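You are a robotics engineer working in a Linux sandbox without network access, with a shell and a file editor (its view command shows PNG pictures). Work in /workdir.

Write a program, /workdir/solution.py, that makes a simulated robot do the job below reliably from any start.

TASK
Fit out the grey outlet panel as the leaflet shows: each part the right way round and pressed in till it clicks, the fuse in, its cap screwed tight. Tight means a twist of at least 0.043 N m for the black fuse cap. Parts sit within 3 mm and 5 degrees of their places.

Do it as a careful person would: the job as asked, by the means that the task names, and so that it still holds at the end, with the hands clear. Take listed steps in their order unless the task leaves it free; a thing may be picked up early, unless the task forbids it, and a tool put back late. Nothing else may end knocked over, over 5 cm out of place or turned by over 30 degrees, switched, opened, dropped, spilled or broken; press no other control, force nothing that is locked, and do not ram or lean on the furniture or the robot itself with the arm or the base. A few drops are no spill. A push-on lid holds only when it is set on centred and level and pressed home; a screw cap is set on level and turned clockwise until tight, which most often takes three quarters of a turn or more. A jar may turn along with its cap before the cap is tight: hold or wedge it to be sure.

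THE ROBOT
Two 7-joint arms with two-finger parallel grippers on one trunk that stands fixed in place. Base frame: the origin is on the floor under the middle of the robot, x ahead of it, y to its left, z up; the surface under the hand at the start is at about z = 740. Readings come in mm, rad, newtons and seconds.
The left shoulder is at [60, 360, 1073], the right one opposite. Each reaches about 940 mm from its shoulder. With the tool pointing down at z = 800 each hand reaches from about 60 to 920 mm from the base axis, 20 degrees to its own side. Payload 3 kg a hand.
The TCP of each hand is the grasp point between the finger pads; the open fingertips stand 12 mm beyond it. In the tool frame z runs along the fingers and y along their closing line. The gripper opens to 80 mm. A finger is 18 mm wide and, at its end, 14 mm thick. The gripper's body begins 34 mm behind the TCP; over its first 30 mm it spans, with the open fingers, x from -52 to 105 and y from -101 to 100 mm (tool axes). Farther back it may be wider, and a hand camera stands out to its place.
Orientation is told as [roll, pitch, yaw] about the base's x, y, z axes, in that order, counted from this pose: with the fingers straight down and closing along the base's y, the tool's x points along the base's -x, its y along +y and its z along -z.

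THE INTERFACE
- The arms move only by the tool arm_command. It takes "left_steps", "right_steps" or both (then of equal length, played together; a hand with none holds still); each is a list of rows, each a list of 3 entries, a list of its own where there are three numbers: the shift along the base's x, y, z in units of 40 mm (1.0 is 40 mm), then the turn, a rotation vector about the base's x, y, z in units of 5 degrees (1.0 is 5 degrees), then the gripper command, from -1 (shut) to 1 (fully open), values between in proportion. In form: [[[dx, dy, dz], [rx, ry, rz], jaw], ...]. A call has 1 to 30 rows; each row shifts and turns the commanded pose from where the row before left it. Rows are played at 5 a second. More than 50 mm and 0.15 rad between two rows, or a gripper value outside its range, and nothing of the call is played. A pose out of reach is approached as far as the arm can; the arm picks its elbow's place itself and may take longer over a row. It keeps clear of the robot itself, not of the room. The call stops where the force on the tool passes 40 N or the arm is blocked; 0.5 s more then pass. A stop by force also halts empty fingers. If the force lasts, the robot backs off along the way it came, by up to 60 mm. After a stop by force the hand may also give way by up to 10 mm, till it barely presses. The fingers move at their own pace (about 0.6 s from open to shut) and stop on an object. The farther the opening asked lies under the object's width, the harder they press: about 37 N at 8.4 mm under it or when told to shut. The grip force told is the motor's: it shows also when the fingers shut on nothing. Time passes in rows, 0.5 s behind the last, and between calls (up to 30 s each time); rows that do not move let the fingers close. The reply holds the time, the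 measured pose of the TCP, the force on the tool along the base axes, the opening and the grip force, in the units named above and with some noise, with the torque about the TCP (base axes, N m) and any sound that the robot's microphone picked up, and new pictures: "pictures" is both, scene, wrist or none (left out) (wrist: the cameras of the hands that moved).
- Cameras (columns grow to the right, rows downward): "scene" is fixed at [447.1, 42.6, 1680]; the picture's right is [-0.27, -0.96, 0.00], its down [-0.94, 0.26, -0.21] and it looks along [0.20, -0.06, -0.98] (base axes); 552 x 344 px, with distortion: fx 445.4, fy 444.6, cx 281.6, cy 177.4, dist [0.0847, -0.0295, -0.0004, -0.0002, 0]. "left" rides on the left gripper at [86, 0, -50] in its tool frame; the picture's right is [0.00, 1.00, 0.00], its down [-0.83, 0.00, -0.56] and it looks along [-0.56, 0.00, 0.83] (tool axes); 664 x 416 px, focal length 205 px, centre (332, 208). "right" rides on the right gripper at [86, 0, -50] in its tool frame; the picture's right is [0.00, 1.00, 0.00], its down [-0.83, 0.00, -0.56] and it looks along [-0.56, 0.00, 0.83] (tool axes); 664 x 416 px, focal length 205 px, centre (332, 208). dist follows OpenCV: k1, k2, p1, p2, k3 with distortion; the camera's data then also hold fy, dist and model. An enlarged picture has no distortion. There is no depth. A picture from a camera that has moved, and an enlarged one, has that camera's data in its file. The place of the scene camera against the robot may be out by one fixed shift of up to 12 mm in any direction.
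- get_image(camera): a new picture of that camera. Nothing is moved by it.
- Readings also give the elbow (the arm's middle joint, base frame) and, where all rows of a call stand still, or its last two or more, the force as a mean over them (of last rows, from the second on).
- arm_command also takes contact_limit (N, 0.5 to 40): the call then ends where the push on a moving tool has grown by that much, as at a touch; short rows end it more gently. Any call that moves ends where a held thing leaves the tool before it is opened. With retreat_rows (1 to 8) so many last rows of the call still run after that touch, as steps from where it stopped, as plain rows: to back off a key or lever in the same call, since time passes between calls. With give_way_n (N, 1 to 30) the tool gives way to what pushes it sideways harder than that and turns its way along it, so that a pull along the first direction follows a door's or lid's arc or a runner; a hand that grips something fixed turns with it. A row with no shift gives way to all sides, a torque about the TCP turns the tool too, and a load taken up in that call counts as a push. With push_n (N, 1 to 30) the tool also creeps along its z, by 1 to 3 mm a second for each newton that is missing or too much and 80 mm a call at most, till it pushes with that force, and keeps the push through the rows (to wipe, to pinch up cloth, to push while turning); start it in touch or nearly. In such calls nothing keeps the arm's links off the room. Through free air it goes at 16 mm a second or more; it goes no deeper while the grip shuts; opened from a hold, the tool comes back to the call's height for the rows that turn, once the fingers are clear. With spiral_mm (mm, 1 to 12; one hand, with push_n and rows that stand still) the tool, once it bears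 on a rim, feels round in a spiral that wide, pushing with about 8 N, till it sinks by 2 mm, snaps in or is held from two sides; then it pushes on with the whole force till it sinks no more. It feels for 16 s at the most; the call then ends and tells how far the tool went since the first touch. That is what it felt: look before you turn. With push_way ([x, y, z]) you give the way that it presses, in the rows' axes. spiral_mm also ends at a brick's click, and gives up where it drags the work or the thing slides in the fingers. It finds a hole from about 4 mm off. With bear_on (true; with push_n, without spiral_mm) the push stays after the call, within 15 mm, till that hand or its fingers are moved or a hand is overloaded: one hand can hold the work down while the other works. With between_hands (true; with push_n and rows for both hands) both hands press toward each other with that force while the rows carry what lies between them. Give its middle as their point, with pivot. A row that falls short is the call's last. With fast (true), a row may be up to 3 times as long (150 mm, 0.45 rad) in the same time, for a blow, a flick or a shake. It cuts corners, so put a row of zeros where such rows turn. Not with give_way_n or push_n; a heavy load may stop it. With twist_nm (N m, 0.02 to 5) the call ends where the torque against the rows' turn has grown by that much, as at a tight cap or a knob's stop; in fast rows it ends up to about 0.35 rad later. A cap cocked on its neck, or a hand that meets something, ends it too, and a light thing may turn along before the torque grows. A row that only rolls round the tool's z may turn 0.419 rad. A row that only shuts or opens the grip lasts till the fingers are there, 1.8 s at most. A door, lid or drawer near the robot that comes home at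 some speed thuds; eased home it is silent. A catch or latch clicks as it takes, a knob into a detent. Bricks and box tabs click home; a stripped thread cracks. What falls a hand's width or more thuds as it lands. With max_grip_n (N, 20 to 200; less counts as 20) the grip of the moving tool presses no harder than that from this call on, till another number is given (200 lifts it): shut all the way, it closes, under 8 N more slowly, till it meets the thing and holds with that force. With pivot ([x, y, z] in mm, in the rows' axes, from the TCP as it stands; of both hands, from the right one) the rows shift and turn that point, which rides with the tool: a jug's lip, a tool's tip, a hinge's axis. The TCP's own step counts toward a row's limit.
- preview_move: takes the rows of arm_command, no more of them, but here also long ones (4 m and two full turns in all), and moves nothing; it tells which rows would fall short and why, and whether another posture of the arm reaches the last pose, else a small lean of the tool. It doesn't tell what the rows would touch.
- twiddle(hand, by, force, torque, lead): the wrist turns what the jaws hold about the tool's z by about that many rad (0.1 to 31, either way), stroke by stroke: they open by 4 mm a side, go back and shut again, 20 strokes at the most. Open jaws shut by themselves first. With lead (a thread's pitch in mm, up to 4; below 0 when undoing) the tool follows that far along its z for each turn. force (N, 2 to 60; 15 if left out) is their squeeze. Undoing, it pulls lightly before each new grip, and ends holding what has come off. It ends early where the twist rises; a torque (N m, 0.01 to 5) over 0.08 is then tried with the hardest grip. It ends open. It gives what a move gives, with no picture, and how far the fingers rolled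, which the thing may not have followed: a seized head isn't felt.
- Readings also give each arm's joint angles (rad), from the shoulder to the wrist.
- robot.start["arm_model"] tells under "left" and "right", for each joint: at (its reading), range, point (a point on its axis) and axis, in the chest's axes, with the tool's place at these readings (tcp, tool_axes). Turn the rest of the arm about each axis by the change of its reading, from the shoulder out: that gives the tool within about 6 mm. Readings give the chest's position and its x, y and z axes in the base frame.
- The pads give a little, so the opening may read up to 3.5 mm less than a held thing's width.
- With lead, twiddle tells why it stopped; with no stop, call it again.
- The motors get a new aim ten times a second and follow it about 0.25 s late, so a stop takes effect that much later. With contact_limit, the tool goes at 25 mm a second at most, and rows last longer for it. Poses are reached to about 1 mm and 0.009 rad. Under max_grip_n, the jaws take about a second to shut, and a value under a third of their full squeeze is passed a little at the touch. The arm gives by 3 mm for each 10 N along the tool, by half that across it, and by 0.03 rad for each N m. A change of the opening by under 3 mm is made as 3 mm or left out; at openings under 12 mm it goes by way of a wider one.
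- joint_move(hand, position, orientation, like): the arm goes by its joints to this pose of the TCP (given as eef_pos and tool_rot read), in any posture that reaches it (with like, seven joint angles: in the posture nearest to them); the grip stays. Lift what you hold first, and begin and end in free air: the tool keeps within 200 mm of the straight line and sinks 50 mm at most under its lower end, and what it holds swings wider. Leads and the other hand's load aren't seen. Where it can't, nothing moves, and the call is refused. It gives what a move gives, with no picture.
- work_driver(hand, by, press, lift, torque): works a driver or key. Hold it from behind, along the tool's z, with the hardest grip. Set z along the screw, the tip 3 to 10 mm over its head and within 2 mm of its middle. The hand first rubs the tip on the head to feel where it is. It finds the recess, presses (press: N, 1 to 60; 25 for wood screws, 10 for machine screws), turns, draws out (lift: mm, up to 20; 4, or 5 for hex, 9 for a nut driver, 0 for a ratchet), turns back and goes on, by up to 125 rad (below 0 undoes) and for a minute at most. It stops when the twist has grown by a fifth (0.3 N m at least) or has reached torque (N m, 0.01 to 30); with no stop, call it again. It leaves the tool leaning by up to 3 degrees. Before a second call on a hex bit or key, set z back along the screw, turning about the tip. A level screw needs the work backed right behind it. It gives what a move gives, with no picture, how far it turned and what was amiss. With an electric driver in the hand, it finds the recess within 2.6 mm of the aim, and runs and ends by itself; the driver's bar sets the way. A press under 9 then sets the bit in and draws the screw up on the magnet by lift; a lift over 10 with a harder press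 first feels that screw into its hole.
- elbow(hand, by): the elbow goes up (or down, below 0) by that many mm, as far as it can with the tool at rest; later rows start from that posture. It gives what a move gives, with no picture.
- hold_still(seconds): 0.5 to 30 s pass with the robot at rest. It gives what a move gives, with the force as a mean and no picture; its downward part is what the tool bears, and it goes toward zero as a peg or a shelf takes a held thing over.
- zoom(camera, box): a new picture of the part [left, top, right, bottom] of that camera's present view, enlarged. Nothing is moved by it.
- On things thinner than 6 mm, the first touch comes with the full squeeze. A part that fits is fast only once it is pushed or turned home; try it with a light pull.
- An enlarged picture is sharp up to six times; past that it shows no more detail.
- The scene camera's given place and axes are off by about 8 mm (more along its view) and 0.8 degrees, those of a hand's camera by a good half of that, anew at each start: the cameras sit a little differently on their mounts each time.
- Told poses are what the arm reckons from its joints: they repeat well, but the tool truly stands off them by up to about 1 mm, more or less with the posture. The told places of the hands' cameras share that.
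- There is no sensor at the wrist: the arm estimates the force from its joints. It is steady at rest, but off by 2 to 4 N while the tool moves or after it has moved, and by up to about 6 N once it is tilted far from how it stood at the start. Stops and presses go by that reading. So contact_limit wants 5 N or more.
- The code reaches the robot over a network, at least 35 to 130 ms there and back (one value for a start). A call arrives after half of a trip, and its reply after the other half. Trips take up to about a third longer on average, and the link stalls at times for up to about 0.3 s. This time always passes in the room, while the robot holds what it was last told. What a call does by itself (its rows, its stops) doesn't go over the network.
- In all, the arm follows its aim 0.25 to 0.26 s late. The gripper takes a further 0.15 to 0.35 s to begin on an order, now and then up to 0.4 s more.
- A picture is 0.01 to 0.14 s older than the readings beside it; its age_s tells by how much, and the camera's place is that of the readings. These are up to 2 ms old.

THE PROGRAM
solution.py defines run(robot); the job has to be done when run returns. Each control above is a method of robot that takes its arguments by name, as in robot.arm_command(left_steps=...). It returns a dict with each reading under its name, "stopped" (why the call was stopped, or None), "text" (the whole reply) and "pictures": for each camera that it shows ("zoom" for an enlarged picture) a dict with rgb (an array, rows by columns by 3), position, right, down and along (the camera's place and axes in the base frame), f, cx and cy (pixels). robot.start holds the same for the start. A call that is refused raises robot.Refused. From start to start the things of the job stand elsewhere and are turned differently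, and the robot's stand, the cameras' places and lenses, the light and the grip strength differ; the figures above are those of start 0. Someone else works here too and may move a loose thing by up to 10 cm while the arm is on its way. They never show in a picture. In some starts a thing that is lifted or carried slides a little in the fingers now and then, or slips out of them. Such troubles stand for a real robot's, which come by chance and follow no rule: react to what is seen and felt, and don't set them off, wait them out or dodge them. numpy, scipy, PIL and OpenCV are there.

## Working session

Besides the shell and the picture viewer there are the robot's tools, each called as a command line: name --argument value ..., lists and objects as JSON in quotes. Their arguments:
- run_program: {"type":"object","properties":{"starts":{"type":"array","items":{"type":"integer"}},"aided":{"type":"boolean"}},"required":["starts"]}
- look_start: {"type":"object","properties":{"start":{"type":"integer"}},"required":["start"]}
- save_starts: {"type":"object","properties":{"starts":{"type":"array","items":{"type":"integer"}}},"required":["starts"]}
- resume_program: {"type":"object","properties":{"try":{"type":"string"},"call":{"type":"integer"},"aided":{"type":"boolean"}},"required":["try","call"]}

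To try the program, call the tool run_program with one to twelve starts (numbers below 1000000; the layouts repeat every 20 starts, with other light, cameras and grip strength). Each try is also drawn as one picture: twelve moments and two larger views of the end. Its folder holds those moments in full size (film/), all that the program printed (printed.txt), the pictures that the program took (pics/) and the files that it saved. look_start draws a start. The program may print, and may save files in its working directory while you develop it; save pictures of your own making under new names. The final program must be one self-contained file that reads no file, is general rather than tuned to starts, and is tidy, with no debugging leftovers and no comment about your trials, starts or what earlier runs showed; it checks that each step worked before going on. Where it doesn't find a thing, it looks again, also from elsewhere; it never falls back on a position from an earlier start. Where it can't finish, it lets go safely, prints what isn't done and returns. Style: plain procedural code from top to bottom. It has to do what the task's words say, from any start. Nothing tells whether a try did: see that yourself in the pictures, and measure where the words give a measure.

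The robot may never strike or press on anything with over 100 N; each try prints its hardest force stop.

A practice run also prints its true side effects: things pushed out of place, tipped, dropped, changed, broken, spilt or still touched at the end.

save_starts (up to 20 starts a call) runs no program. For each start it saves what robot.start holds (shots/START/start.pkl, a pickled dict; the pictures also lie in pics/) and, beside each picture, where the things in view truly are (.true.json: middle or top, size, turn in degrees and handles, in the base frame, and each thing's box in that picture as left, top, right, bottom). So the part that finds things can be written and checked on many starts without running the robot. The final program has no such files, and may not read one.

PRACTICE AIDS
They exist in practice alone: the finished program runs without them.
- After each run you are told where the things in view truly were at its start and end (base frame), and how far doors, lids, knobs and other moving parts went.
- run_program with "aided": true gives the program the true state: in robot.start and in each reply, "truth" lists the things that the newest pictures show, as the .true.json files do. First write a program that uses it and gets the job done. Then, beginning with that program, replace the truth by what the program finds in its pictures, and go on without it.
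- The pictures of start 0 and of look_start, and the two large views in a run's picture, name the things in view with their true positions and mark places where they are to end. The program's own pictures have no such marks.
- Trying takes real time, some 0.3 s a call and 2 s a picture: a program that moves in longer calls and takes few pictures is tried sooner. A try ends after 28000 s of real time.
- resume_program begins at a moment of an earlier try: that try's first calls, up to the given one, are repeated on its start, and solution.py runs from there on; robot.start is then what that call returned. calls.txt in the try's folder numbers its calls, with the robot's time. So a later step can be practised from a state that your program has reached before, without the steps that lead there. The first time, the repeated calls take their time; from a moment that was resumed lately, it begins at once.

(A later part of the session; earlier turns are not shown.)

```bash
cd /workdir; cat dev/p3_robot.py dev/p4_find.py
```

```text
# ---------------------------------------------------------------- moving the hands

class Trouble(Exception):
    """A step did not go as planned."""


class OutOfReach(Trouble):
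    """An arm cannot get to a pose from its present posture."""


def tool_pose(job, hand):
    pose = shift(*job.now[f"{hand}_eef_pos"])
    pose[:3, :3] = Rotation.from_euler("xyz", job.now[f"{hand}_tool_rot"]).as_matrix()
    return pose @ DOWN


def opening(job, hand):
    return job.now[f"{hand}_opening"]


def note_reply(job, reply):
    job.now = reply
    job.clicked |= any(line.startswith("heard") and ("snap" in line or "click" in line)
                       for line in reply["text"].splitlines())
    return reply["stopped"]


def play(job, hand, steps, **options):
    """Plays (shift, turn) steps in mm and degrees; returns why they were stopped, if they were.

    The tool rests a little off its commanded pose, so that pose is reckoned from the steps and only
    drawn towards the readings.
    """
    jaw, aim, stopped = job.jaws[hand] / 40 - 1, job.aims[hand], None
    rows = [[[float(v) / 40 for v in way], [float(v) / 5 for v in spin], jaw] for way, spin in steps]
    for first in range(0, len(rows), 30):
        stopped = note_reply(job, job.robot.arm_command(**{f"{hand}_steps": rows[first:first + 30]}, **options))
        if stopped:
            break
    for way, spin in steps:
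        aim = nudged(aim, aim[:3, 3], np.eye(3), np.array([*way, *spin]))
    now = tool_pose(job, hand)
    share = 1.0 if stopped or "push_n" in options or apart(aim, now) > 1.5 else 0.3
    change = np.array([*(now[:3, 3] - aim[:3, 3]), *rotation_between(aim, now)])
    job.aims[hand] = nudged(aim, aim[:3, 3], np.eye(3), share * change)
    if stopped and "left the tool" in stopped:
        raise Trouble(f"the part slipped out of the {hand} hand")
    return stopped


def still(count):
    return [((0, 0, 0), (0, 0, 0))] * count


def set_jaws(job, hand, width, **options):
    job.jaws[hand] = float(np.clip(width, 0, 80))
    play(job, hand, still(4), **options)


def wrist_yaw(job, hand, pose):
    """The tool's yaw, counted through the range of the wrist, and how far that is from mid-range."""
    _, _, z, w = Rotation.from_matrix((pose @ DOWN)[:3, :3]).as_quat()
    middle = heading(pose[:3, 3] - job.shoulders[hand]) - 45 * SIDE[hand]
    twist = wrap(2 * np.degrees(np.arctan2(z, w)) - middle)
    return middle + twist, twist


def spare_reach(job, hand, pose):
    """What is left of the arm's reach, of the room to the parked hand or of the wrist's turn (degrees): the least."""
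    wrist = apply(inverse(pose), job.shoulders[hand]) + (0, 0, 207)
    stretch = np.hypot(np.hypot(wrist[0], wrist[1]) - 88, wrist[2])
    room = np.linalg.norm((pose - parking_pose(job, other_hand(hand)))[:2, 3]) - 260
    return min(705 - stretch, stretch - 250, room, 155 - abs(wrist_yaw(job, hand, pose)[1]))


def path(job, hand, start, goal, pace):
    """Poses from start to goal, at most pace mm apart, turning the way that the wrist can go."""
    first, last = wrist_yaw(job, hand, start)[0], wrist_yaw(job, hand, goal)[0]
    lean = rotation_between(turn(z=-first) @ start, turn(z=-last) @ goal)
    way = goal[:3, 3] - start[:3, 3]
    count = 1 + int(max(np.linalg.norm(way) / pace, (abs(last - first) + np.linalg.norm(lean)) / 7.5))
    poses = []
    for share in np.linspace(0, 1, count + 1):
        pose = turn(z=first + share * (last - first)) @ turn(*(share * lean)) @ turn(z=-first) @ start
        pose[:3, 3] = start[:3, 3] + share * way
        poses.append(pose)
    return poses


def steps_through(job, hand, goals, pace):
    steps, start = [], job.aims[hand]
    for goal in goals:
        poses = path(job, hand, start, goal, pace)
        steps += [(b[:3, 3] - a[:3, 3], rotation_between(a, b)) for a, b in zip(poses, poses[1:])]
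        start = goal
    return steps


def apart(first, second):
    """How far two poses are apart, with one degree counting as a millimetre."""
    return max(np.linalg.norm(first[:3, 3] - second[:3, 3]), np.linalg.norm(rotation_between(first, second)))


def miss(job, hand, goal):
    return apart(tool_pose(job, hand), goal)


def move(job, hand, *goals, within=2.5, pace=40.0):
    """Moves through free air along straight lines and trims the last pose."""
    for _ in range(4):
        stopped = play(job, hand, steps_through(job, hand, goals, pace) + still(1))
        if stopped:
            raise Trouble(f"the {hand} hand was stopped: {stopped}")
        goals = goals[-1:]
        if miss(job, hand, goals[0]) < within:
            return
    if miss(job, hand, goals[0]) > 3:
        raise OutOfReach(f"the {hand} hand cannot get to {goals[0][:3, 3].round()}")


def home_in(job, hand, goal, way):
    """Comes to a pose from way (a vector) off it, in stages that each correct the last one's miss."""
    for share in (1.0, 0.6, 0.3, 0.0):
        move(job, hand, shift(*share * np.asarray(way)) @ goal, pace=8)


def creep(job, hand, goal, pace=2.5):
    """Moves slowly till the pose is reached or something is touched; returns the distance left."""
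    play(job, hand, steps_through(job, hand, [goal], pace) + still(1), contact_limit=7)
    return np.linalg.norm(goal[:3, 3] - tool_pose(job, hand)[:3, 3])


def thing(kind, pose, score=1.0):
    if kind == FUSE and pose[2, 2] < -0.5:
        pose = pose @ shift(*2 * MODELS[FUSE]["middle"]) @ turn(x=180)
    return {"kind": kind, "pose": pose, "solid": moved(HULLS[kind], pose), "score": score}


def forget(job, *things):
    job.loose = [other for other in job.loose if all(other is not gone for gone in things)]


def fixtures(job):
    """The solids of the jig, of the parts fitted so far and of the leaflet."""
    bodies = [] if job.panel is None else [moved(solid(corners), job.panel) for corners in JIG]
    bodies += [part["solid"] for part in job.fitted]
    return bodies + ([job.leaflet] if job.leaflet else [])


def obstacles(job, but=None):
    return fixtures(job) + [other["solid"] for other in job.loose if other is not but]


@functools.cache
def hand_shape(width):
    return edge_model(fingers(width) + HAND_BODY, spacing=5.0)


def clearance(pose, width, bodies, load=np.empty((0, 3))):
    """The least gap between these solids and a hand at this pose, with its load's points (tool frame)."""
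    if not bodies:
        return np.inf
    shape = hand_shape(round(width))
    points = apply(pose, np.vstack([shape["points"], shape["corners"], load]))
    corners = apply(inverse(pose), np.vstack([body["corners"] for body in bodies]))
    return min(min(outside(body, points).min() for body in bodies),
               min(outside(body, corners).min() for body in shape["solids"]))


def at_height(pose, z):
    return shift(z=max(0.0, z - pose[2, 3])) @ pose


def travel(job, hand, goal, within=2.5):
    """Takes a hand to a pose: up as far as the things in between need, across, and down."""
    start, held = tool_pose(job, hand), job.held[hand]
    load = apply(held["pose"], MODELS[held["kind"]]["points"][::5]) if held else np.empty((0, 3))
    width, bodies = max(opening(job, hand), job.jaws[hand]), obstacles(job)
    for z in np.arange(min(start[2, 3], goal[2, 3]), 1120, 8.0):
        across = path(job, hand, at_height(start, z), at_height(goal, z), 15.0)
        if all(clearance(pose, width, bodies, load) > 9 for pose in across):
            break
    move(job, hand, across[0], across[-1], goal, within=within, pace=25.0 if held else 40.0)


def swing(job, hand, goal, posture):
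    """Takes a hand through free air to a pose by its joints, into a posture like this; returns whether it could."""
    angles = Rotation.from_matrix((goal @ DOWN)[:3, :3]).as_euler("xyz")
    try:
        reply = job.robot.joint_move(hand=hand, position=goal[:3, 3].tolist(), orientation=angles.tolist(), like=posture)
    except job.robot.Refused:
        return False
    stopped = note_reply(job, reply)
    job.aims[hand] = tool_pose(job, hand)
    if stopped:
        raise Trouble(f"the {hand} hand was stopped: {stopped}")
    return miss(job, hand, goal) < 10


def twiddle(job, hand, **options):
    """Turns what the jaws hold, stroke by stroke; returns why that ended, if it ended early."""
    stopped = note_reply(job, job.robot.twiddle(hand=hand, force=15, **options))
    job.aims[hand] = tool_pose(job, hand)
    return stopped


def unroll(job, hand):
    """Rolls the tool about its axis till the wrist's last joint is at mid-range."""
    middle = np.mean(job.robot.start["arm_model"][hand]["range"][6])
    angle = SIDE[hand] * np.degrees(job.now[f"{hand}_joint angles"][6] - middle)
    count = 1 + int(abs(angle) / 20)
    play(job, hand, [((0, 0, 0), job.aims[hand][:3, 2] * angle / count)] * count + still(1))


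def parking_pose(job, hand):
    return shift(380, 420 * SIDE[hand], job.table + 290) @ DOWN


def park(job, hand):
    """Takes a hand out of the way, and unwinds its arm if it has twisted."""
    goal = parking_pose(job, hand)
    if miss(job, hand, goal) > 10:
        with suppress(OutOfReach):
            travel(job, hand, goal, within=40)
    twisted = np.abs(job.now[f"{hand}_joint angles"])[[0, 2, 4]].max() > 0.75 or miss(job, hand, goal) > 40
    if twisted and tool_pose(job, hand)[2, 3] > job.table + 170:
        swing(job, hand, goal, EASY_POSTURE)


def other_hand(hand):
    return HANDS[hand == "left"]


# ---------------------------------------------------------------- taking pictures

def told_camera(picture):
    pose = shift(*picture["position"])
    axes = np.column_stack([picture["right"], picture["down"], picture["along"]])
    pose[:3, :3] = Rotation.from_matrix(axes).as_matrix()
    return pose


def make_view(picture, camera, **more):
    return add_edges({"rgb": np.asarray(picture["rgb"]), "camera": camera, "f": picture["f"],
                      "centre": np.array([picture["cx"], picture["cy"]]) - 0.5, **more})


def hand_view(job, hand, picture):
    tool = told_camera(picture) @ inverse(job.told_mounts[hand])
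    in_sight = [moved(solid(corners), tool) for corners in fingers(opening(job, hand))]
    return make_view(picture, tool @ job.mounts[hand], hand=hand, tool=tool, fingers=in_sight)


def zoom_on(job, name, camera, points, margin):
    """An enlarged picture of these points, with a margin in mm round them."""
    whole = job.robot.start["pictures"][name]
    full = np.array(np.shape(whole["rgb"])[1::-1])
    pixels = project({"camera": camera, "f": whole["f"], "centre": np.array([whole["cx"], whole["cy"]])},
                     np.vstack([points + step for step in margin * np.vstack([np.eye(3), -np.eye(3)])]))
    low, high = pixels.min(axis=0), pixels.max(axis=0)
    size = full * np.clip(((high - low) / full).max(), 1 / 6, 0.95)
    corner = np.clip((low + high - size) / 2, 0, full - size)
    return job.robot.zoom(camera=name, box=[int(v) for v in (*corner, *(corner + size))])["pictures"]["zoom"]


def wide_view(job, hand):
    return hand_view(job, hand, job.robot.get_image(camera=hand)["pictures"][hand])


def close_view(job, hand, points, margin):
    return hand_view(job, hand, zoom_on(job, hand, tool_pose(job, hand) @ job.mounts[hand], points, margin))


def scene_view(job, points):
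    """An enlarged view of these points from the fixed camera, with both hands out of the way."""
    for hand in HANDS:
        park(job, hand)
    picture = zoom_on(job, "scene", told_camera(job.robot.start["pictures"]["scene"]), points, 45)
    return make_view(picture, told_camera(picture), fingers=[], points=points)


# ---------------------------------------------------------------- finding the things

CELL = 2.0
CELLS = np.stack(np.meshgrid(np.arange(200, 1100, CELL), np.arange(-640, 640, CELL), indexing="ij"), axis=-1)


def mat_mask(view, shade=0.48):
    """Which pixels show the green mat, down to this share of its brightness."""
    key = ("mat", shade)
    if key not in view:
        red, green = view["smooth"][..., 0], view["smooth"][..., 1]
        tint = (green - red) / (green + red + 20)
        view[key] = ((green - red > shade * np.percentile(green - red, 92))
                     & (tint > max(0.1, 1.25 * shade * np.percentile(tint, 92))))
    return view[key]


def overviews(job, nudge=0.0):
    """Wide views of the whole mat, two from each hand."""
    views = []
    for hand in HANDS:
        park(job, other_hand(hand))
        set_jaws(job, hand, 80)
        for x, y in ((500 + nudge, 290 - nudge), (700 - nudge, 130 + 2 * nudge)):
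            travel(job, hand, shift(x, y * SIDE[hand], job.table + 310) @ turn(y=15) @ DOWN, within=10)
            views.append(wide_view(job, hand))
    return views


def find_panel(job, views):
    """Seeks the panel at the brown patches of the views, the largest first."""
    patches = []
    for view in views:
        red, green, blue = np.moveaxis(view["smooth"], 2, 0)
        brown = ((red > 1.08 * green) & (green > 1.08 * blue)).astype(np.uint8)
        count, labels = cv2.connectedComponents(cv2.morphologyEx(brown, cv2.MORPH_CLOSE, np.ones((9, 9), np.uint8)))
        for label in range(1, count):
            points = on_level(view, np.argwhere(labels == label)[:, ::-1], job.table + 20)
            middle, size, _ = cv2.minAreaRect(points[:, :2].astype(np.float32))
            if 70 < min(size) < 170 and 140 < max(size) < 260:
                patches.append((len(points), middle))
    for _, middle in sorted(patches, reverse=True):
        job.panel = shift(*middle, job.table + PANEL_HEIGHT)
        hand = HANDS[int(middle[1] < 0)]
        park(job, other_hand(hand))
        travel(job, hand, shift(z=150) @ job.panel @ DOWN, within=10)
        view = close_view(job, hand, job.panel[None, :3, 3], 95)
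        poses = [job.panel @ turn(z=yaw) for yaw in range(0, 360, 3)]
        pose = search(panel_model(0), view, poses, grid(30, 2), 2.0)[0][1]
        pose, support = refine(panel_model(0), pose, [view], (3, 3, 8, 2, 2, 3), reach=3.0)
        if support > 0.6:
            job.panel = shift(*pose[:2, 3], job.panel[2, 3]) @ turn(z=heading(pose[:3, 0]))
            return
    raise Trouble("the panel was not found")


def calibrate(job, hand):
    """Finds where a hand's camera really sits, from views of the panel's cut-outs."""
    model, side, views = panel_model(0), SIDE[hand], []
    marks = model["points"][::10]
    park(job, other_hand(hand))
    for x, y, z, yaw, pitch in ((0, 0, 70, 0, 0), (-120, 90, 120, 0, 0), (0, -90, 120, 0, 0), (-40, 0, 110, 0, 30),
                                (0, 0, 80, 90, 0), (0, -50, 130, 90, -20), (-10, 0, 120, 165, 0)):
        goal = shift(*job.panel[:3, 3] + (x, y * side, z)) @ turn(z=-yaw * side) @ turn(y=pitch) @ DOWN
        travel(job, hand, goal, within=10)
        views.append(close_view(job, hand, apply(job.panel, marks), 14))
    for reach in (18, 2):
        sightings = []
        for view in views:
            view["camera"] = view["tool"] @ job.mounts[hand]
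            poses = [job.panel @ turn(z=yaw) for yaw in (-2, 0, 2)]
            pose = search(model, view, poses, grid(reach, 1), 1.5)[0][1]
            pose, support = refine(model, pose, [view], (3, 3, 8, 2, 2, 2), reach=3.0)
            if support > 0.6:
                sightings.append((view, project(view, apply(pose, marks))))
        if len(sightings) < 5:
            raise Trouble(f"the {hand} camera does not show the panel well enough")

        def unpack(values):
            panel = shift(*values[6:9]) @ job.panel @ turn(z=values[9])
            return job.told_mounts[hand] @ shift(*values[:3]) @ turn(*values[3:6]), panel

        def misses(values):
            mount, panel = unpack(values)
            errors = [(project({**view, "camera": view["tool"] @ mount}, apply(panel, marks)) - pixels).ravel()
                      / pixels_per_mm(view, panel[:3, 3]) / np.sqrt(len(marks) / 20) for view, pixels in sightings]
            return np.concatenate([*errors, [2 * (panel[2, 3] - TABLE_Z - PANEL_HEIGHT)]])

        job.mounts[hand], job.panel = unpack(least_squares(misses, np.zeros(10), diff_step=1e-4, x_scale=1.0).x)
    job.table = job.panel[2, 3] - PANEL_HEIGHT


def map_mat(job, views):
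    """For the cells of the table: their points, which show mat in some view, and which show something else."""
    points = np.dstack([CELLS, np.full(CELLS.shape[:2], job.table + 3)])
    free, covered = np.zeros(CELLS.shape[:2], bool), []
    for view in views:
        view["camera"] = view["tool"] @ job.mounts[view["hand"]]
        pixels = project(view, points).astype(np.float32)
        mat = cv2.erode(mat_mask(view).astype(np.uint8), np.ones((3, 3), np.uint8))
        shown = cv2.remap(mat, pixels[..., 0], pixels[..., 1], cv2.INTER_NEAREST, borderValue=2)
        free |= shown == 1
        covered.append(shown == 0)
    return points, free, [cells & ~free for cells in covered]


def find_leaflet(job, free):
    """The solid of the leaflet, whose foot is a straight border of the mat with mat beside both its ends."""
    offsets = grid(250, CELL)
    best_score, best = 0.75, None
    for yaw in np.arange(-45, 45.1, 1.5):
        x, y, _ = apply(turn(z=-yaw), offsets).T
        mat = [(x > -12) & (x < 0) & (np.abs(y) < 210), (x > 0) & (x < 24) & (np.abs(np.abs(y) - 222) < 12)]
        sheet = [(x > 0) & (x < 12) & (np.abs(y) < 210), (x > 0) & (x < 24) & (np.abs(np.abs(y) - 198) < 12)]
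        kernel = sum(cells / cells.sum() for cells in mat) - sum(cells / cells.sum() for cells in sheet)
        kernel = kernel.reshape(round(np.sqrt(len(offsets))), -1).astype(np.float32) / 2
        scores = cv2.filter2D(free.astype(np.float32), -1, kernel, borderType=cv2.BORDER_CONSTANT)
        if scores.max() > best_score:
            best_score = scores.max()
            best = shift(*CELLS.reshape(-1, 2)[scores.argmax()], job.table) @ turn(z=yaw)
    return None if best is None else moved(solid(LEAFLET), best)


def look_from_above(job, points, margin, height=115.0, aside=0.0):
    """Takes a close view of these points with the hand, and from the side, that shows them best."""
    middle, bodies, options = points.mean(axis=0), obstacles(job), []
    for hand, yaw, back in itertools.product(HANDS, (0, 45, -45, 90, -90), (-10, 40, 90)):
        tool = shift(middle[0], middle[1] + aside, job.table + height) @ turn(z=yaw) @ shift(x=-back) @ DOWN
        if spare_reach(job, hand, tool) > 5 and clearance(tool, 80, bodies) > 15:
            unseen = hidden(points, (tool @ job.mounts[hand])[:3, 3], bodies).mean()
            cost = 100 * unseen + 0.2 * back + 0.1 * abs(yaw) + 0.02 * abs(middle[1] - job.shoulders[hand][1])
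            options.append((cost, hand, tool))
    if not options:
        return None
    _, hand, tool = min(options, key=lambda option: option[0])
    park(job, other_hand(hand))
    job.jaws[hand] = 80.0
    travel(job, hand, tool, within=10)
    return close_view(job, hand, points, margin)


def outline_match(model, pose, view, blockers):
    """How well the model's outline parts the mat from the rest: 1 when it does so all round."""
    shape = np.zeros(view["rgb"].shape[:2], np.uint8)
    for body in model["solids"]:
        pixels = project(view, apply(pose, body["corners"]))
        cv2.fillConvexPoly(shape, cv2.convexHull(pixels.round().astype(np.int32)), 1)
    away = cv2.distanceTransform(1 - shape, cv2.DIST_L2, 3) / pixels_per_mm(view, pose[:3, 3])
    ring = np.argwhere((away > 1) & (away < 4))[::7]
    behind = on_level(view, ring[:, ::-1], apply(pose, model["corners"])[:, 2].min())
    open_sight = ~hidden(behind, view["camera"][:3, 3], [grown(body, 1) for body in (*blockers, *view["fingers"])])
    if not len(ring) or open_sight.mean() < 0.4:
        return 0.0
    return mat_mask(view, 0.3)[tuple(ring[open_sight].T)].mean() * (1 - mat_mask(view)[shape > 0].mean())


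def cap_reversed(pose, view):
    """Whether the end of the cap that faces the camera shows a bore where it should be closed, or the reverse."""
    eye = apply(inverse(pose), view["camera"][:3, 3])
    end = CAP_HEIGHT if eye[2] > CAP_HEIGHT / 2 else 0.0
    if abs(eye[2] - CAP_HEIGHT / 2) < CAP_HEIGHT / 2 + 0.25 * np.linalg.norm(eye):
        return False
    middle, rim = (np.median(colours_at(view, project(view, apply(pose, circle(0, 0, radius, end)))).mean(axis=1))
                   for radius in (3.5, 7.0))
    return (middle < 0.7 * rim) == (end > 0)


def right_way_round(kind, pose, view, blockers):
    """The pose, or its half turn where the part's marks show that."""
    if kind not in HALF_TURNS:
        return pose
    if kind == CAP:
        return pose @ HALF_TURNS[CAP] if cap_reversed(pose, view) else pose
    (_, support), (turned, turned_support) = [
        refine(MODELS[kind], start, [view], (0.5, 0.5, 0.5, 0.5, 0.5, 0.5), reach=1.0, blockers=blockers)
        for start in (pose, pose @ HALF_TURNS[kind])]
    return turned if turned_support > support + 0.015 else pose


def identify(job, view, spot, candidates, reach):
    """The thing, among these (kind, rest pose) candidates, that fits best within reach mm of a spot."""
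    blockers, results = obstacles(job), []
    for kind, rest in candidates:
        model = MODELS[kind]
        yaws = (0,) if kind in ROUND and abs(rest[2, 2]) > 0.9 else range(0, 360, 3 if kind == BLOCK else 6)
        poses = [shift(*spot) @ turn(z=yaw) @ rest for yaw in yaws]
        for _, pose in search(model, view, poses, grid(reach, 1.5), 1.3, blockers)[:3]:
            pose, support = refine(model, pose, [view], (2, 2, 0.7, 0.3, 0.3, 4), blockers=blockers)
            results.append((support * outline_match(model, pose, view, blockers), kind, pose))
    score, kind, pose = max(results, key=lambda result: result[0], default=(0.0, *candidates[0]))
    return thing(kind, right_way_round(kind, pose, view, blockers), score)


def needed(job, kind):
    """How many loose things of this kind the steps to come need."""
    return 1 if kind == BLOCK else sum(other == kind for other, _ in SEATS[len(job.fitted):])


def missing(job, kind):
    return sum(other["kind"] == kind for other in job.loose) < needed(job, kind)


def inspect(job, points):
    """Looks at a patch of the table that is not mat, and notes what lies there."""
    view = look_from_above(job, points[::5] + (0, 0, 8), 16)
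    if view is None:
        return None
    spot, reach = (*points[:, :2].mean(axis=0), job.table), np.clip(np.ptp(points, axis=0).max() / 2.5, 9, 27)
    every = [(kind, rest) for kind in MODELS for rest in RESTS[kind] if kind != BLOCK or rest[2, 2] > 0.9]
    likely = [(kind, rest) for kind, rest in every if missing(job, kind)]
    if len(likely) > 12:
        likely = [(kind, rest) for kind, rest in likely
                  if (abs(rest[2, 2]) < 0.5 if kind == SOCKET else rest[2, 2] > 0.9)]
    found = identify(job, view, spot, likely or every, 9)
    if found["score"] < 0.7:
        found = identify(job, view, spot, every, reach)
    if found["score"] < 0.45:
        return None
    if found["kind"] == BLOCK and needed(job, FUSE):
        pose, support = fit_standing_fuse(found["pose"] @ shift(0, -22, 4), view, [found["solid"]])
        if support > 0.6:
            job.loose.append(thing(FUSE, pose, support))
    job.loose.append(found)
    return found


def fit_standing_fuse(pose, view, blockers):
    poses = [pose @ turn(x, y) for x, y, _ in grid(4, 2)]
    pose = search(MODELS[FUSE], view, poses, grid(1, 0.5), 0.4, blockers)[0][1]
    return refine(MODELS[FUSE], pose, [view], (0.5, 0.5, 0.2, 2, 2, 0.01), reach=0.8, blockers=blockers)


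def still_there(known, bare):
    """Whether little of the mat that shows bare lies under a thing."""
    corners = known["solid"]["corners"]
    near = bare[np.abs(bare[:, :2] - corners[:, :2].mean(axis=0)).max(axis=1) < 60]
    near[:, 2] = corners[:, 2].mean()
    return (outside(known["solid"], near) < -1.5).sum() < 6


def survey(job, views):
    """Brings the loose things and the leaflet's place up to date; returns the spots that stay unexplained."""
    points, free, covered = map_mat(job, views)
    job.leaflet = find_leaflet(job, free) or job.leaflet
    job.loose = [known for known in job.loose if still_there(known, points[free])]
    puzzles = []

    def explain(bodies):
        for view, cells in zip(views, covered):
            cells[cells] = ~hidden(points[cells], view["camera"][:3, 3],
                                   [grown(body, 5) for body in (*bodies, *view["fingers"])])

    def amid_mat(patch, unexplained):
        ring = cv2.dilate(patch.astype(np.uint8), np.ones((7, 7))) > unexplained
        return free[ring].mean() > 0.4 and patch[1:-1, 1:-1].sum() == patch.sum()

    explain(obstacles(job) + ([grown(job.leaflet, 8)] if job.leaflet else []))
    while True:
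        unexplained = (sum(covered) >= 2).astype(np.uint8)
        count, labels, stats, centres = cv2.connectedComponentsWithStats(unexplained)
        patches = [label for label in range(1, count) if stats[label, cv2.CC_STAT_AREA] * CELL ** 2 > 100
                   and stats[label, 2:4].max() * CELL < 180 and amid_mat(labels == label, unexplained)]
        if not patches:
            return puzzles
        patch = labels == max(patches, key=lambda label: centres[label][0])
        found = inspect(job, points[patch])
        if found:
            explain([found["solid"]])
        else:
            puzzles.append(points[patch].mean(axis=0))
        if not found or (sum(covered) >= 2)[patch].mean() > 0.8:
            for cells in covered:
                cells[patch] = False


def stands(job):
    """The solids that a part may fall onto."""
    return [moved(solid(JIG[0]), job.panel)] + [other["solid"] for other in job.loose if other["kind"] == BLOCK]


def changed_spots(job, before):
    """Where the fixed camera shows a change on or beside the panel and the fuse block, the largest first."""
    after = scene_view(job, before["points"])
    seen, _ = best_fit(panel_model(len(job.fitted)), before, [job.panel], grid(36, 1.5), 1.5, (3, 3, 0.1, 0.1, 0.1, 1))
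    old, new, slack = before["smooth"], after["smooth"], np.ones((5, 5), np.uint8)
    change = np.maximum(new - cv2.dilate(old, slack), cv2.erode(old, slack) - new).max(axis=2) / (old.mean(axis=2) + 60)
    mask = ((change > 0.12) & ~mat_mask(after)).astype(np.uint8)
    mask = cv2.morphologyEx(mask, cv2.MORPH_CLOSE, np.ones((9, 9), np.uint8))
    count, _, stats, centres = cv2.connectedComponentsWithStats(mask)
    spots = []
    for label in sorted(range(1, count), key=lambda label: -stats[label, cv2.CC_STAT_AREA]):
        for body in stands(job):
            top = body["corners"][:, 2].max()
            spot = on_level(after, centres[label], top + 8) + job.panel[:3, 3] - seen[:3, 3]
            gap = outside(body, spot[None] - (0, 0, 9))[0]
            if stats[label, cv2.CC_STAT_AREA] > 35 and gap < 25:
                spots.append(np.array([*spot[:2], top if gap < 0 else job.table + 8]))
    return spots


def locate(job, kind, spot):
    """Seeks a part that may lie any way up near a spot, in two views of it; notes it if it is there."""
    model, middle = MODELS[kind], spot + (0, 0, 10)
    views = [look_from_above(job, middle[None], 45, 200, aside) for aside in (45, -45)]
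    if None in views:
        return
    spins = Rotation.random(600 if kind in ROUND else 4000, random_state=0).as_rotvec(degrees=True)
    poses = [shift(*middle) @ turn(*spin) @ shift(*-model["middle"]) for spin in spins]
    fits = []
    for _, pose in search(model, views[0], poses, grid(15, 1.5), 1.5)[:50]:
        pose, _ = refine(model, pose, views[:1], (3, 3, 3, 8, 8, 8), reach=3.0)
        ray = apply(pose, model["middle"]) - views[0]["camera"][:3, 3]
        for _, start in search(model, views[1], [pose], np.outer(np.arange(-0.15, 0.15, 0.004), ray), 0.8):
            fits.append(refine(model, start, views, (2, 2, 3, 4, 4, 4)))
    pose, support = max(fits, key=lambda fit: fit[1], default=(None, 0.0))
    if support > 0.65:
        job.loose.append(thing(kind, right_way_round(kind, pose, views[0], ()), support))
```

```bash
cd /workdir; cat dev/p0_geom.py dev/p1_models.py dev/p2_fit.py
```

```text
"""Fits out the outlet panel as its leaflet shows.

Lengths are in mm and angles in degrees; a pose is a 4 x 4 matrix in the base frame.
Everything is found by fitting edge models to the pictures of the hand cameras.
"""
import functools
import itertools
from contextlib import suppress
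from types import SimpleNamespace

import cv2
import numpy as np
from scipy.ndimage import map_coordinates
from scipy.optimize import least_squares
from scipy.spatial import ConvexHull
from scipy.spatial.transform import Rotation


# ---------------------------------------------------------------- geometry

def turn(x=0.0, y=0.0, z=0.0):
    """The pose that only turns, by this rotation vector."""
    pose = np.eye(4)
    pose[:3, :3] = Rotation.from_rotvec([x, y, z], degrees=True).as_matrix()
    return pose


def shift(x=0.0, y=0.0, z=0.0):
    pose = np.eye(4)
    pose[:3, 3] = x, y, z
    return pose


def apply(pose, points):
    return np.asarray(points, float) @ pose[:3, :3].T + pose[:3, 3]


def inverse(pose):
    return np.linalg.inv(pose)


def rotation_between(first, second):
    """The rotation vector, in base axes, that takes the first pose's axes to the second's."""
    return Rotation.from_matrix(second[:3, :3] @ first[:3, :3].T).as_rotvec(degrees=True)


def angle_between(a, b):
    return np.degrees(np.arctan2(np.linalg.norm(np.cross(a, b)), np.dot(a, b)))


def heading(vector):
    return np.degrees(np.arctan2(vector[1], vector[0]))


def wrap(angle):
    return (angle + 180.0) % 360.0 - 180.0


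def rectangle(x, y, length, width, z):
    return [(x + a * length / 2, y + b * width / 2, z) for a, b in ((1, 1), (-1, 1), (-1, -1), (1, -1))]


def circle(x, y, radius, z, corners=32):
    return [(x + radius * np.cos(a), y + radius * np.sin(a), z) for a in np.arange(corners) * 2 * np.pi / corners]


def box(xs, ys, zs):
    return list(itertools.product(xs, ys, zs))


def lathe(*rings):
    """Corners of a round solid, from its (radius, z) profile."""
    return [point for radius, z in rings for point in circle(0, 0, radius, z)]


def grid(reach, step, axes=np.eye(3)[:2]):
    """Shifts in a square pattern along two axes."""
    values = np.arange(-reach, reach + 1e-6, step)
    return np.array(list(itertools.product(values, values))) @ axes


def solid(corners):
    """A convex solid: its corners, its face planes and its edges with the normals on both sides."""
    corners = np.array(corners, float)
    hull = ConvexHull(corners)
    normals = hull.equations[:, :3]
    edges = [(*corners[np.delete(hull.simplices[i], k)], normals[i], normals[j])
             for i, others in enumerate(hull.neighbors) for k, j in enumerate(others)
             if j > i and normals[i] @ normals[j] < 0.9999]
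    planes = np.unique(hull.equations.round(5), axis=0)
    return {"corners": corners[hull.vertices], "planes": planes, "edges": edges}


def moved(body, pose):
    normals = body["planes"][:, :3] @ pose[:3, :3].T
    planes = np.column_stack([normals, body["planes"][:, 3] - normals @ pose[:3, 3]])
    return {"corners": apply(pose, body["corners"]), "planes": planes}


def grown(body, by):
    return {**body, "planes": body["planes"] - (0, 0, 0, by)}


def outside(body, points):
    """How far each point lies outside a solid, at the least."""
    return (points @ body["planes"][:, :3].T + body["planes"][:, 3]).max(axis=1)


def edge_model(solids, marks=(), holes=(), spacing=1.2):
    """Points along the edges of convex solids, flat marks (corners anticlockwise) and the rims of upright holes."""
    solids = [solid(corners) for corners in solids]
    lines = [(*edge, False) for body in solids for edge in body["edges"]]
    lines += [(a, b, first * (-1, -1, 1), second * (-1, -1, 1), False) for corners in holes
              for a, b, first, second in solid(corners)["edges"] if a[2] == b[2]]
    for mark in map(np.array, marks):
        normal = np.cross(mark[1] - mark[0], mark[2] - mark[1])
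        normal /= np.linalg.norm(normal)
        lines += [(a, b, normal, normal, True) for a, b in zip(mark, np.roll(mark, -1, axis=0))]
    rows = []
    for a, b, first, second, is_mark in lines:
        length = np.linalg.norm(b - a)
        count = max(1, round(length / spacing))
        sharp = is_mark or first @ second < 0.75
        rows += [(a + (b - a) * (k + 0.5) / count, (b - a) / length, first, second, sharp) for k in range(count)]
    model = dict(zip(("points", "tangents", "first", "second", "sharp"), map(np.array, zip(*rows))))
    model["solids"] = solids
    model["corners"] = np.vstack([body["corners"] for body in solids]) if solids else model["points"]
    model["middle"] = (model["corners"].min(axis=0) + model["corners"].max(axis=0)) / 2
    return model


def rest_poses(model, is_round):
    """The poses in which a model can lie on the level z = 0, with its middle over the origin."""
    hull, poses = solid(model["corners"]), {}
    for plane in hull["planes"]:
        normal = plane[:3] / np.linalg.norm(plane[:3])
        height = -(normal @ model["middle"] + plane[3])
        if outside(hull, model["middle"][None] + normal * height)[0] < 1e-3:
            pose = np.eye(4)
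            pose[:3, :3] = Rotation.align_vectors([[0, 0, -1]], [normal])[0].as_matrix()
            key = tuple(normal[2 * is_round:].round(2) + 0.0)
            poses[key] = shift(z=height) @ pose @ shift(*-model["middle"])
    return list(poses.values())


# ---------------------------------------------------------------- the things and the robot

# A part's frame lies on the face that ends up against the panel, with the panel's axes.
MAINS, USB, ROCKER, SOCKET, FUSE, CAP = "mains outlet", "USB module", "rocker", "fuse socket", "fuse", "fuse cap"
BLOCK = "fuse block"
ROUND = (SOCKET, FUSE, CAP)
CAP_HEIGHT = 16.8


def on_rocker(points):
    return [(x, y, np.interp(x, (-11.6, 0, 11.6), (4.45, 5.7, 9.05))) for x, y, _ in points]


# Each shape is a list of convex solids and a list of flat marks on them.
SHAPES = {
    MAINS: ([box((-13, 13), (-23, 23), (0, 4.5)), box((-10.6, 10.6), (-20.55, 20.55), (-19.2, 0))],
            [rectangle(10.85, 0, 2.65, 8.15, 4.5),
             [(x, y, 4.5) for x, y in ((8.42, 10.95), (0, 17.9), (-8.42, 10.95),
                                       (-8.42, -10.95), (0, -17.9), (8.42, -10.95))]]),
    USB: ([box((-13.95, 13.95), (-11.95, 11.95), (0.6, 4.1)), box((-11.7, 11.7), (-9.77, 9.77), (-18.8, 0.6))],
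          [rectangle(5.97, 0, 5.8, 13.2, 4.65), rectangle(6.92, 0, 2.03, 11.1, 4.65),
           rectangle(-2.98, 0, 5.8, 13.2, 4.65), rectangle(-2.03, 0, 2.03, 11.1, 4.65),
           circle(-9.95, 0, 1.74, 4.75, 10)]),
    ROCKER: ([box((-15.85, 15.85), (-12.2, 12.2), (0, 3.05)), box((-13.8, 13.8), (-10.8, 10.8), (-19.0, 0)),
              rectangle(-5.8, 0, 11.6, 18.1, 3.05) + on_rocker(rectangle(-5.8, 0, 11.6, 18.1, 0)),
              rectangle(5.8, 0, 11.6, 18.1, 3.05) + on_rocker(rectangle(5.8, 0, 11.6, 18.1, 0))],
             [on_rocker(rectangle(6.25, 0, 5.75, 1.2, 0)), on_rocker(circle(-6.0, 0, 2.92, 0, 14))]),
    SOCKET: ([lathe((9.47, 0), (9.47, 3)), lathe((5.42, 3), (5.42, 10)), lathe((6.85, 0), (6.85, -24), (5.65, -25.9))],
             [circle(0, 0, 3.51, 10, 16)]),
    FUSE: ([lathe((3.13, 0), (3.13, 5.75)), lathe((3.07, 5.75), (3.07, 25.85)), lathe((3.13, 25.85), (3.13, 31.6))], []),
    CAP: ([lathe((8.8, 0), (8.8, CAP_HEIGHT))], []),
    BLOCK: ([box((-18, 18), (-45, 45), (0, 16))], [circle(0, 22, 7.5, 16), circle(0, -22, 3.75, 16, 16)]),
}
MODELS = {kind: edge_model(*shape) for kind, shape in SHAPES.items()}
HULLS = {kind: solid(model["corners"]) for kind, model in MODELS.items()}
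RESTS = {kind: rest_poses(model, kind in ROUND) for kind, model in MODELS.items()}
# The half turns after which a part looks the same but for its marks.
HALF_TURNS = {MAINS: turn(z=180), USB: turn(z=180), ROCKER: turn(z=180), CAP: shift(z=CAP_HEIGHT) @ turn(x=180)}

# The panel's frame lies on its top face. Its cut-outs are listed in the leaflet's order.
CUTOUTS = [(MAINS, 17, 2.15, 21.8, 41.1), (MAINS, -17, 2.15, 21.8, 41.1), (USB, 0, 52, 23.8, 19.85),
           (ROCKER, 13.95, -48.75, 27.8, 21.8), (SOCKET, -20.95, -48.7, 13.9, 13.9)]
# The seats in the panel's frame, in the leaflet's order.
SEATS = [(kind, shift(x, y)) for kind, x, y, _, _ in CUTOUTS]
SEATS += [(FUSE, SEATS[-1][1] @ shift(z=-16)), (CAP, SEATS[-1][1] @ shift(z=3))]
PANEL_PLATE = box((-40, 40), (-75, 75), (-2, 0))
PANEL_HEIGHT = 36.0
JIG = [box((-46.5, 46.5), (-82.5, 82.5), (-36, 0)), box((-55, 55), (-96, 96), (-36, -28))]
LEAFLET = [(x, y, z) for y in (-210, 210) for x, z in ((0, 0), (193, 265), (193, 0))]
TABLE_Z = 740.0

HANDS = ("left", "right")
SIDE = {"left": 1, "right": -1}
DOWN = turn(y=180)
# Joint angles, the same for both arms, that leave room to move: at rest, and with the tool turned to the other hand.
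EASY_POSTURE = [0.0, -0.3, 0.0, 2.3, 0.0, 1.0, 0.0]
FACING_POSTURE = [0.8, 0.45, -0.2, 2.45, 1.9, 1.3, -2.5]
TIP = 12.0
HAND_BODY = [box((-17, 17), (-101, 101), (-34, -35)) + box((-32, 32), (-101, 101), (-55, -100)),
             box((-52, -30), (-20, 20), (-47, -100)), box((30, 110), (-20, 20), (-41, -100)),
             lathe((50, -100), (50, -260))]


def fingers(opening):
    return [box((-9, 9), (side * opening / 2, side * (opening / 2 + 14)), (TIP, -8))
            + box((-10.5, 10.5), (side * opening / 2, side * (opening / 2 + 27)), (-36,)) for side in (1, -1)]


@functools.cache
def panel_model(fitted):
    """The edge model of the panel's cut-outs after so many steps."""
    solids, marks, holes = [], [], []
    for kind, x, y, _, _ in CUTOUTS[:fitted]:
        solids += [apply(shift(x, y), corners) for corners in SHAPES[kind][0] if np.min(corners, axis=0)[2] > -1]
        marks += [apply(shift(x, y), corners) for corners in SHAPES[kind][1]]
    for kind, x, y, length, width in CUTOUTS[fitted:]:
        holes.append([corner for z in (0, -2) for corner in
                      (circle(x, y, length / 2, z) if kind in ROUND else rectangle(x, y, length, width, z))])
    return edge_model(solids, marks, holes)


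# ---------------------------------------------------------------- fitting models to pictures

def project(view, points):
    local = (points - view["camera"][:3, 3]) @ view["camera"][:3, :3]
    return view["centre"] + view["f"] * local[..., :2] / np.maximum(local[..., 2:], 1.0)


def on_level(view, pixels, z):
    """Where the rays through these pixels meet the level plane at height z."""
    flat = (np.asarray(pixels, float) - view["centre"]) / view["f"]
    rays = np.concatenate([flat, np.ones_like(flat[..., :1])], axis=-1) @ view["camera"][:3, :3].T
    eye = view["camera"][:3, 3]
    return eye + rays * (z - eye[2]) / np.minimum(rays[..., 2:], -1e-3)


def pixels_per_mm(view, point):
    return view["f"] / max(1.0, (point - view["camera"][:3, 3]) @ view["camera"][:3, 2])


def hidden(points, eye, bodies):
    """Which points have one of the solids between them and the eye."""
    rays = eye - points
    rays /= np.linalg.norm(rays, axis=1, keepdims=True)
    blocked = np.zeros(len(points), bool)
    for body in bodies:
        normals = body["planes"][:, :3]
        height, climb = points @ normals.T + body["planes"][:, 3] + 0.03, rays @ normals.T
        crossing = -height / np.where(np.abs(climb) < 1e-9, 1e-9, climb)
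        enter = np.where(climb < 0, crossing, 0.0).max(axis=1, initial=0.0)
        leave = np.where(climb >= 0, crossing, np.linalg.norm(eye - points, axis=1)[:, None]).min(axis=1)
        blocked |= enter < leave
    return blocked


def visible_edges(model, pose, view, blockers=()):
    """The model's edge points that show in the view: their indices, pixels and normals in the picture."""
    eye = apply(inverse(pose), view["camera"][:3, 3])
    sight = eye - model["points"]
    sight /= np.linalg.norm(sight, axis=1, keepdims=True)
    first, second = (sight * model["first"]).sum(axis=1), (sight * model["second"]).sum(axis=1)
    outline = (first > 0) != (second > 0)
    index = np.flatnonzero(outline | (model["sharp"] & (np.minimum(first, second) > 0.15)))
    index = index[~hidden(model["points"][index], eye, model["solids"])]
    points = apply(pose, model["points"][index])
    pixels = project(view, points)
    along = project(view, points + 0.2 * model["tangents"][index] @ pose[:3, :3].T) - pixels
    height, width = view["rgb"].shape[:2]
    keep = (pixels > 4).all(axis=1) & (pixels < (width - 5, height - 5)).all(axis=1)
    keep &= ~hidden(points, view["camera"][:3, 3], [*view["fingers"], *blockers])
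    along /= np.linalg.norm(along, axis=1, keepdims=True) + 1e-12
    return index[keep], pixels[keep], np.column_stack([-along[:, 1], along[:, 0]])[keep]


def add_edges(view):
    """Adds a smoothed copy of the picture and the contrast that counts as a clear edge in it."""
    smooth = cv2.GaussianBlur(view["rgb"].astype(np.float32), (0, 0), 1.0)
    rows, columns = np.gradient(smooth, axis=(0, 1))
    contrast = np.sqrt((rows ** 2 + columns ** 2).sum(axis=2)) / (smooth.mean(axis=2) + 30)
    view.update(smooth=smooth, slopes=(columns, rows), clear=max(0.03, 3.5 * float(np.median(contrast))))
    return view


def edge_maps(view, slack):
    """For each of 12 directions, how clear an edge that way lies within slack pixels (0 to 1)."""
    key = ("maps", slack)
    if key not in view:
        columns, rows = view["slopes"]
        scale = (view["smooth"].mean(axis=2) + 30) * view["clear"]
        xx, yy, xy = (columns ** 2).sum(axis=2), (rows ** 2).sum(axis=2), (columns * rows).sum(axis=2)
        strength = np.clip(np.sqrt(xx + yy) / scale - 0.4, 0, 1.2) / 1.2
        direction = 0.5 * np.arctan2(2 * xy, xx - yy)
        disc = cv2.getStructuringElement(cv2.MORPH_ELLIPSE, (2 * slack + 1, 2 * slack + 1))
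        view[key] = np.stack([cv2.dilate((strength * np.cos(direction - k * np.pi / 12) ** 16).astype(np.float32), disc)
                              for k in range(12)])
    return view[key]


def search(model, view, poses, shifts, slack_mm, blockers=()):
    """Tries each pose at each shift; returns (score, pose) for the best shift of each pose, best first."""
    results = []
    maps = edge_maps(view, max(1, round(slack_mm * pixels_per_mm(view, apply(poses[0], model["middle"])))))
    for pose in poses:
        index, _, normals = visible_edges(model, pose, view, blockers)
        step = 1 + len(index) // 150
        index, normals = index[::step], normals[::step]
        if len(index) < 8:
            continue
        bins = np.round(np.arctan2(normals[:, 1], normals[:, 0]) * 12 / np.pi).astype(int) % 12
        pixels = np.round(project(view, apply(pose, model["points"][index]) + shifts[:, None])).astype(int)
        columns, rows = pixels[..., 0].clip(0, maps.shape[2] - 1), pixels[..., 1].clip(0, maps.shape[1] - 1)
        scores = maps[bins, rows, columns].mean(axis=1)
        near_best = scores > scores.max() - 0.01
        centre = shifts[near_best].mean(axis=0)
        best = np.argmin(np.where(near_best, np.linalg.norm(shifts - centre, axis=1), np.inf))
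        results.append((float(scores[best]), shift(*shifts[best]) @ pose))
    return sorted(results, key=lambda result: -result[0])


def colours_at(view, pixels):
    return np.stack([map_coordinates(view["smooth"][..., c], [pixels[..., 1], pixels[..., 0]], order=1, mode="nearest")
                     for c in range(3)], axis=-1)


def match_edges(view, pixels, normals, reach):
    """Seeks an edge within reach pixels along each normal; returns its offsets and how clear it is."""
    offsets = np.linspace(-reach - 1, reach + 1, 2 * int(min(2 * reach, 40)) + 5)
    tangents = normals[:, ::-1] * (1, -1)
    at = (pixels[:, None, None] + normals[:, None, None] * offsets[:, None, None]
          + tangents[:, None, None] * np.array([-2.0, 0.0, 2.0])[:, None])
    profile = colours_at(view, at).mean(axis=2)
    slope = np.linalg.norm(np.gradient(profile, offsets, axis=1), axis=2)
    strength = slope / (profile.mean(axis=2) + 30) / view["clear"]
    peak = (slope[:, 1:-1] >= slope[:, :-2]) & (slope[:, 1:-1] >= slope[:, 2:])
    merit = peak * np.minimum(strength[:, 1:-1], 6) ** 0.7 * np.exp(-(offsets[1:-1] / reach) ** 2)
    best, rows = merit.argmax(axis=1) + 1, np.arange(len(pixels))
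    before, top, after = slope[rows, best - 1], slope[rows, best], slope[rows, best + 1]
    fraction = np.clip(0.5 * (before - after) / np.minimum(before - 2 * top + after, -1e-9), -0.5, 0.5)
    clear = np.clip(strength[rows, best] - 0.4, 0, 1) * (merit.max(axis=1) > 0)
    return offsets[best] + fraction * (offsets[1] - offsets[0]), clear


def nudged(pose, pivot, axes, step):
    """The pose shifted by step[:3] and turned by step[3:] about the pivot, both in the given axes."""
    return shift(*(pivot + axes @ step[:3])) @ turn(*(axes @ step[3:])) @ shift(*-pivot) @ pose


def refine(model, pose, views, spread, axes=np.eye(3), reach=2.0, blockers=()):
    """Fits a pose to the views. spread is how far it may be off, along and about the given axes.

    Returns the pose and its support: the share of the model's visible edges that the views confirm.
    """
    pivot, spread, step = apply(pose, model["middle"]), np.array(spread, float), np.zeros(6)
    for reach_mm in (reach, reach, reach / 2, reach / 3, 0.0, 0.0):
        matches = []
        for view in views:
            index, pixels, normals = visible_edges(model, nudged(pose, pivot, axes, step), view, blockers)
            scale = pixels_per_mm(view, pivot)
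            window = max(2.5, 0.4 * scale, reach_mm * scale)
            offsets, clear = match_edges(view, pixels, normals, window)
            matches.append((view, model["points"][index], pixels + normals * offsets[:, None], normals, clear,
                            np.full(len(index), window / 3)))

        def misses(trial):
            fitted = nudged(pose, pivot, axes, trial)
            return np.concatenate([((project(view, apply(fitted, points)) - found) * normals).sum(axis=1) / noise
                                   for view, points, found, normals, _, noise in matches])

        clear = np.concatenate([match[4] for match in matches])
        if len(clear) < 8:
            return pose, 0.0
        base = misses(step)
        slopes = np.column_stack([(misses(step + 0.01 * unit) - base) / 0.01 for unit in np.eye(6)])
        change = np.zeros(6)
        for _ in range(5):
            weights = 0.3 * clear / (1 + (base + slopes @ change) ** 2)
            normal = slopes.T @ (slopes * weights[:, None]) + np.diag(spread ** -2)
            change = -np.linalg.solve(normal, slopes.T @ (weights * base) + step / spread ** 2)
        step += change
    return nudged(pose, pivot, axes, step), float(np.mean(clear * (np.abs(misses(step)) < 2)))


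def best_fit(model, view, poses, shifts, slack_mm, spread, blockers=(), axes=np.eye(3)):
    """Refines the best few of the poses that a search finds; returns the best (pose, support)."""
    fits = [refine(model, pose, [view], spread, axes, 2 * slack_mm, blockers)
            for _, pose in search(model, view, poses, shifts, slack_mm, blockers)[:3]]
    return max(fits, key=lambda fit: fit[1], default=(poses[0], 0.0))
```

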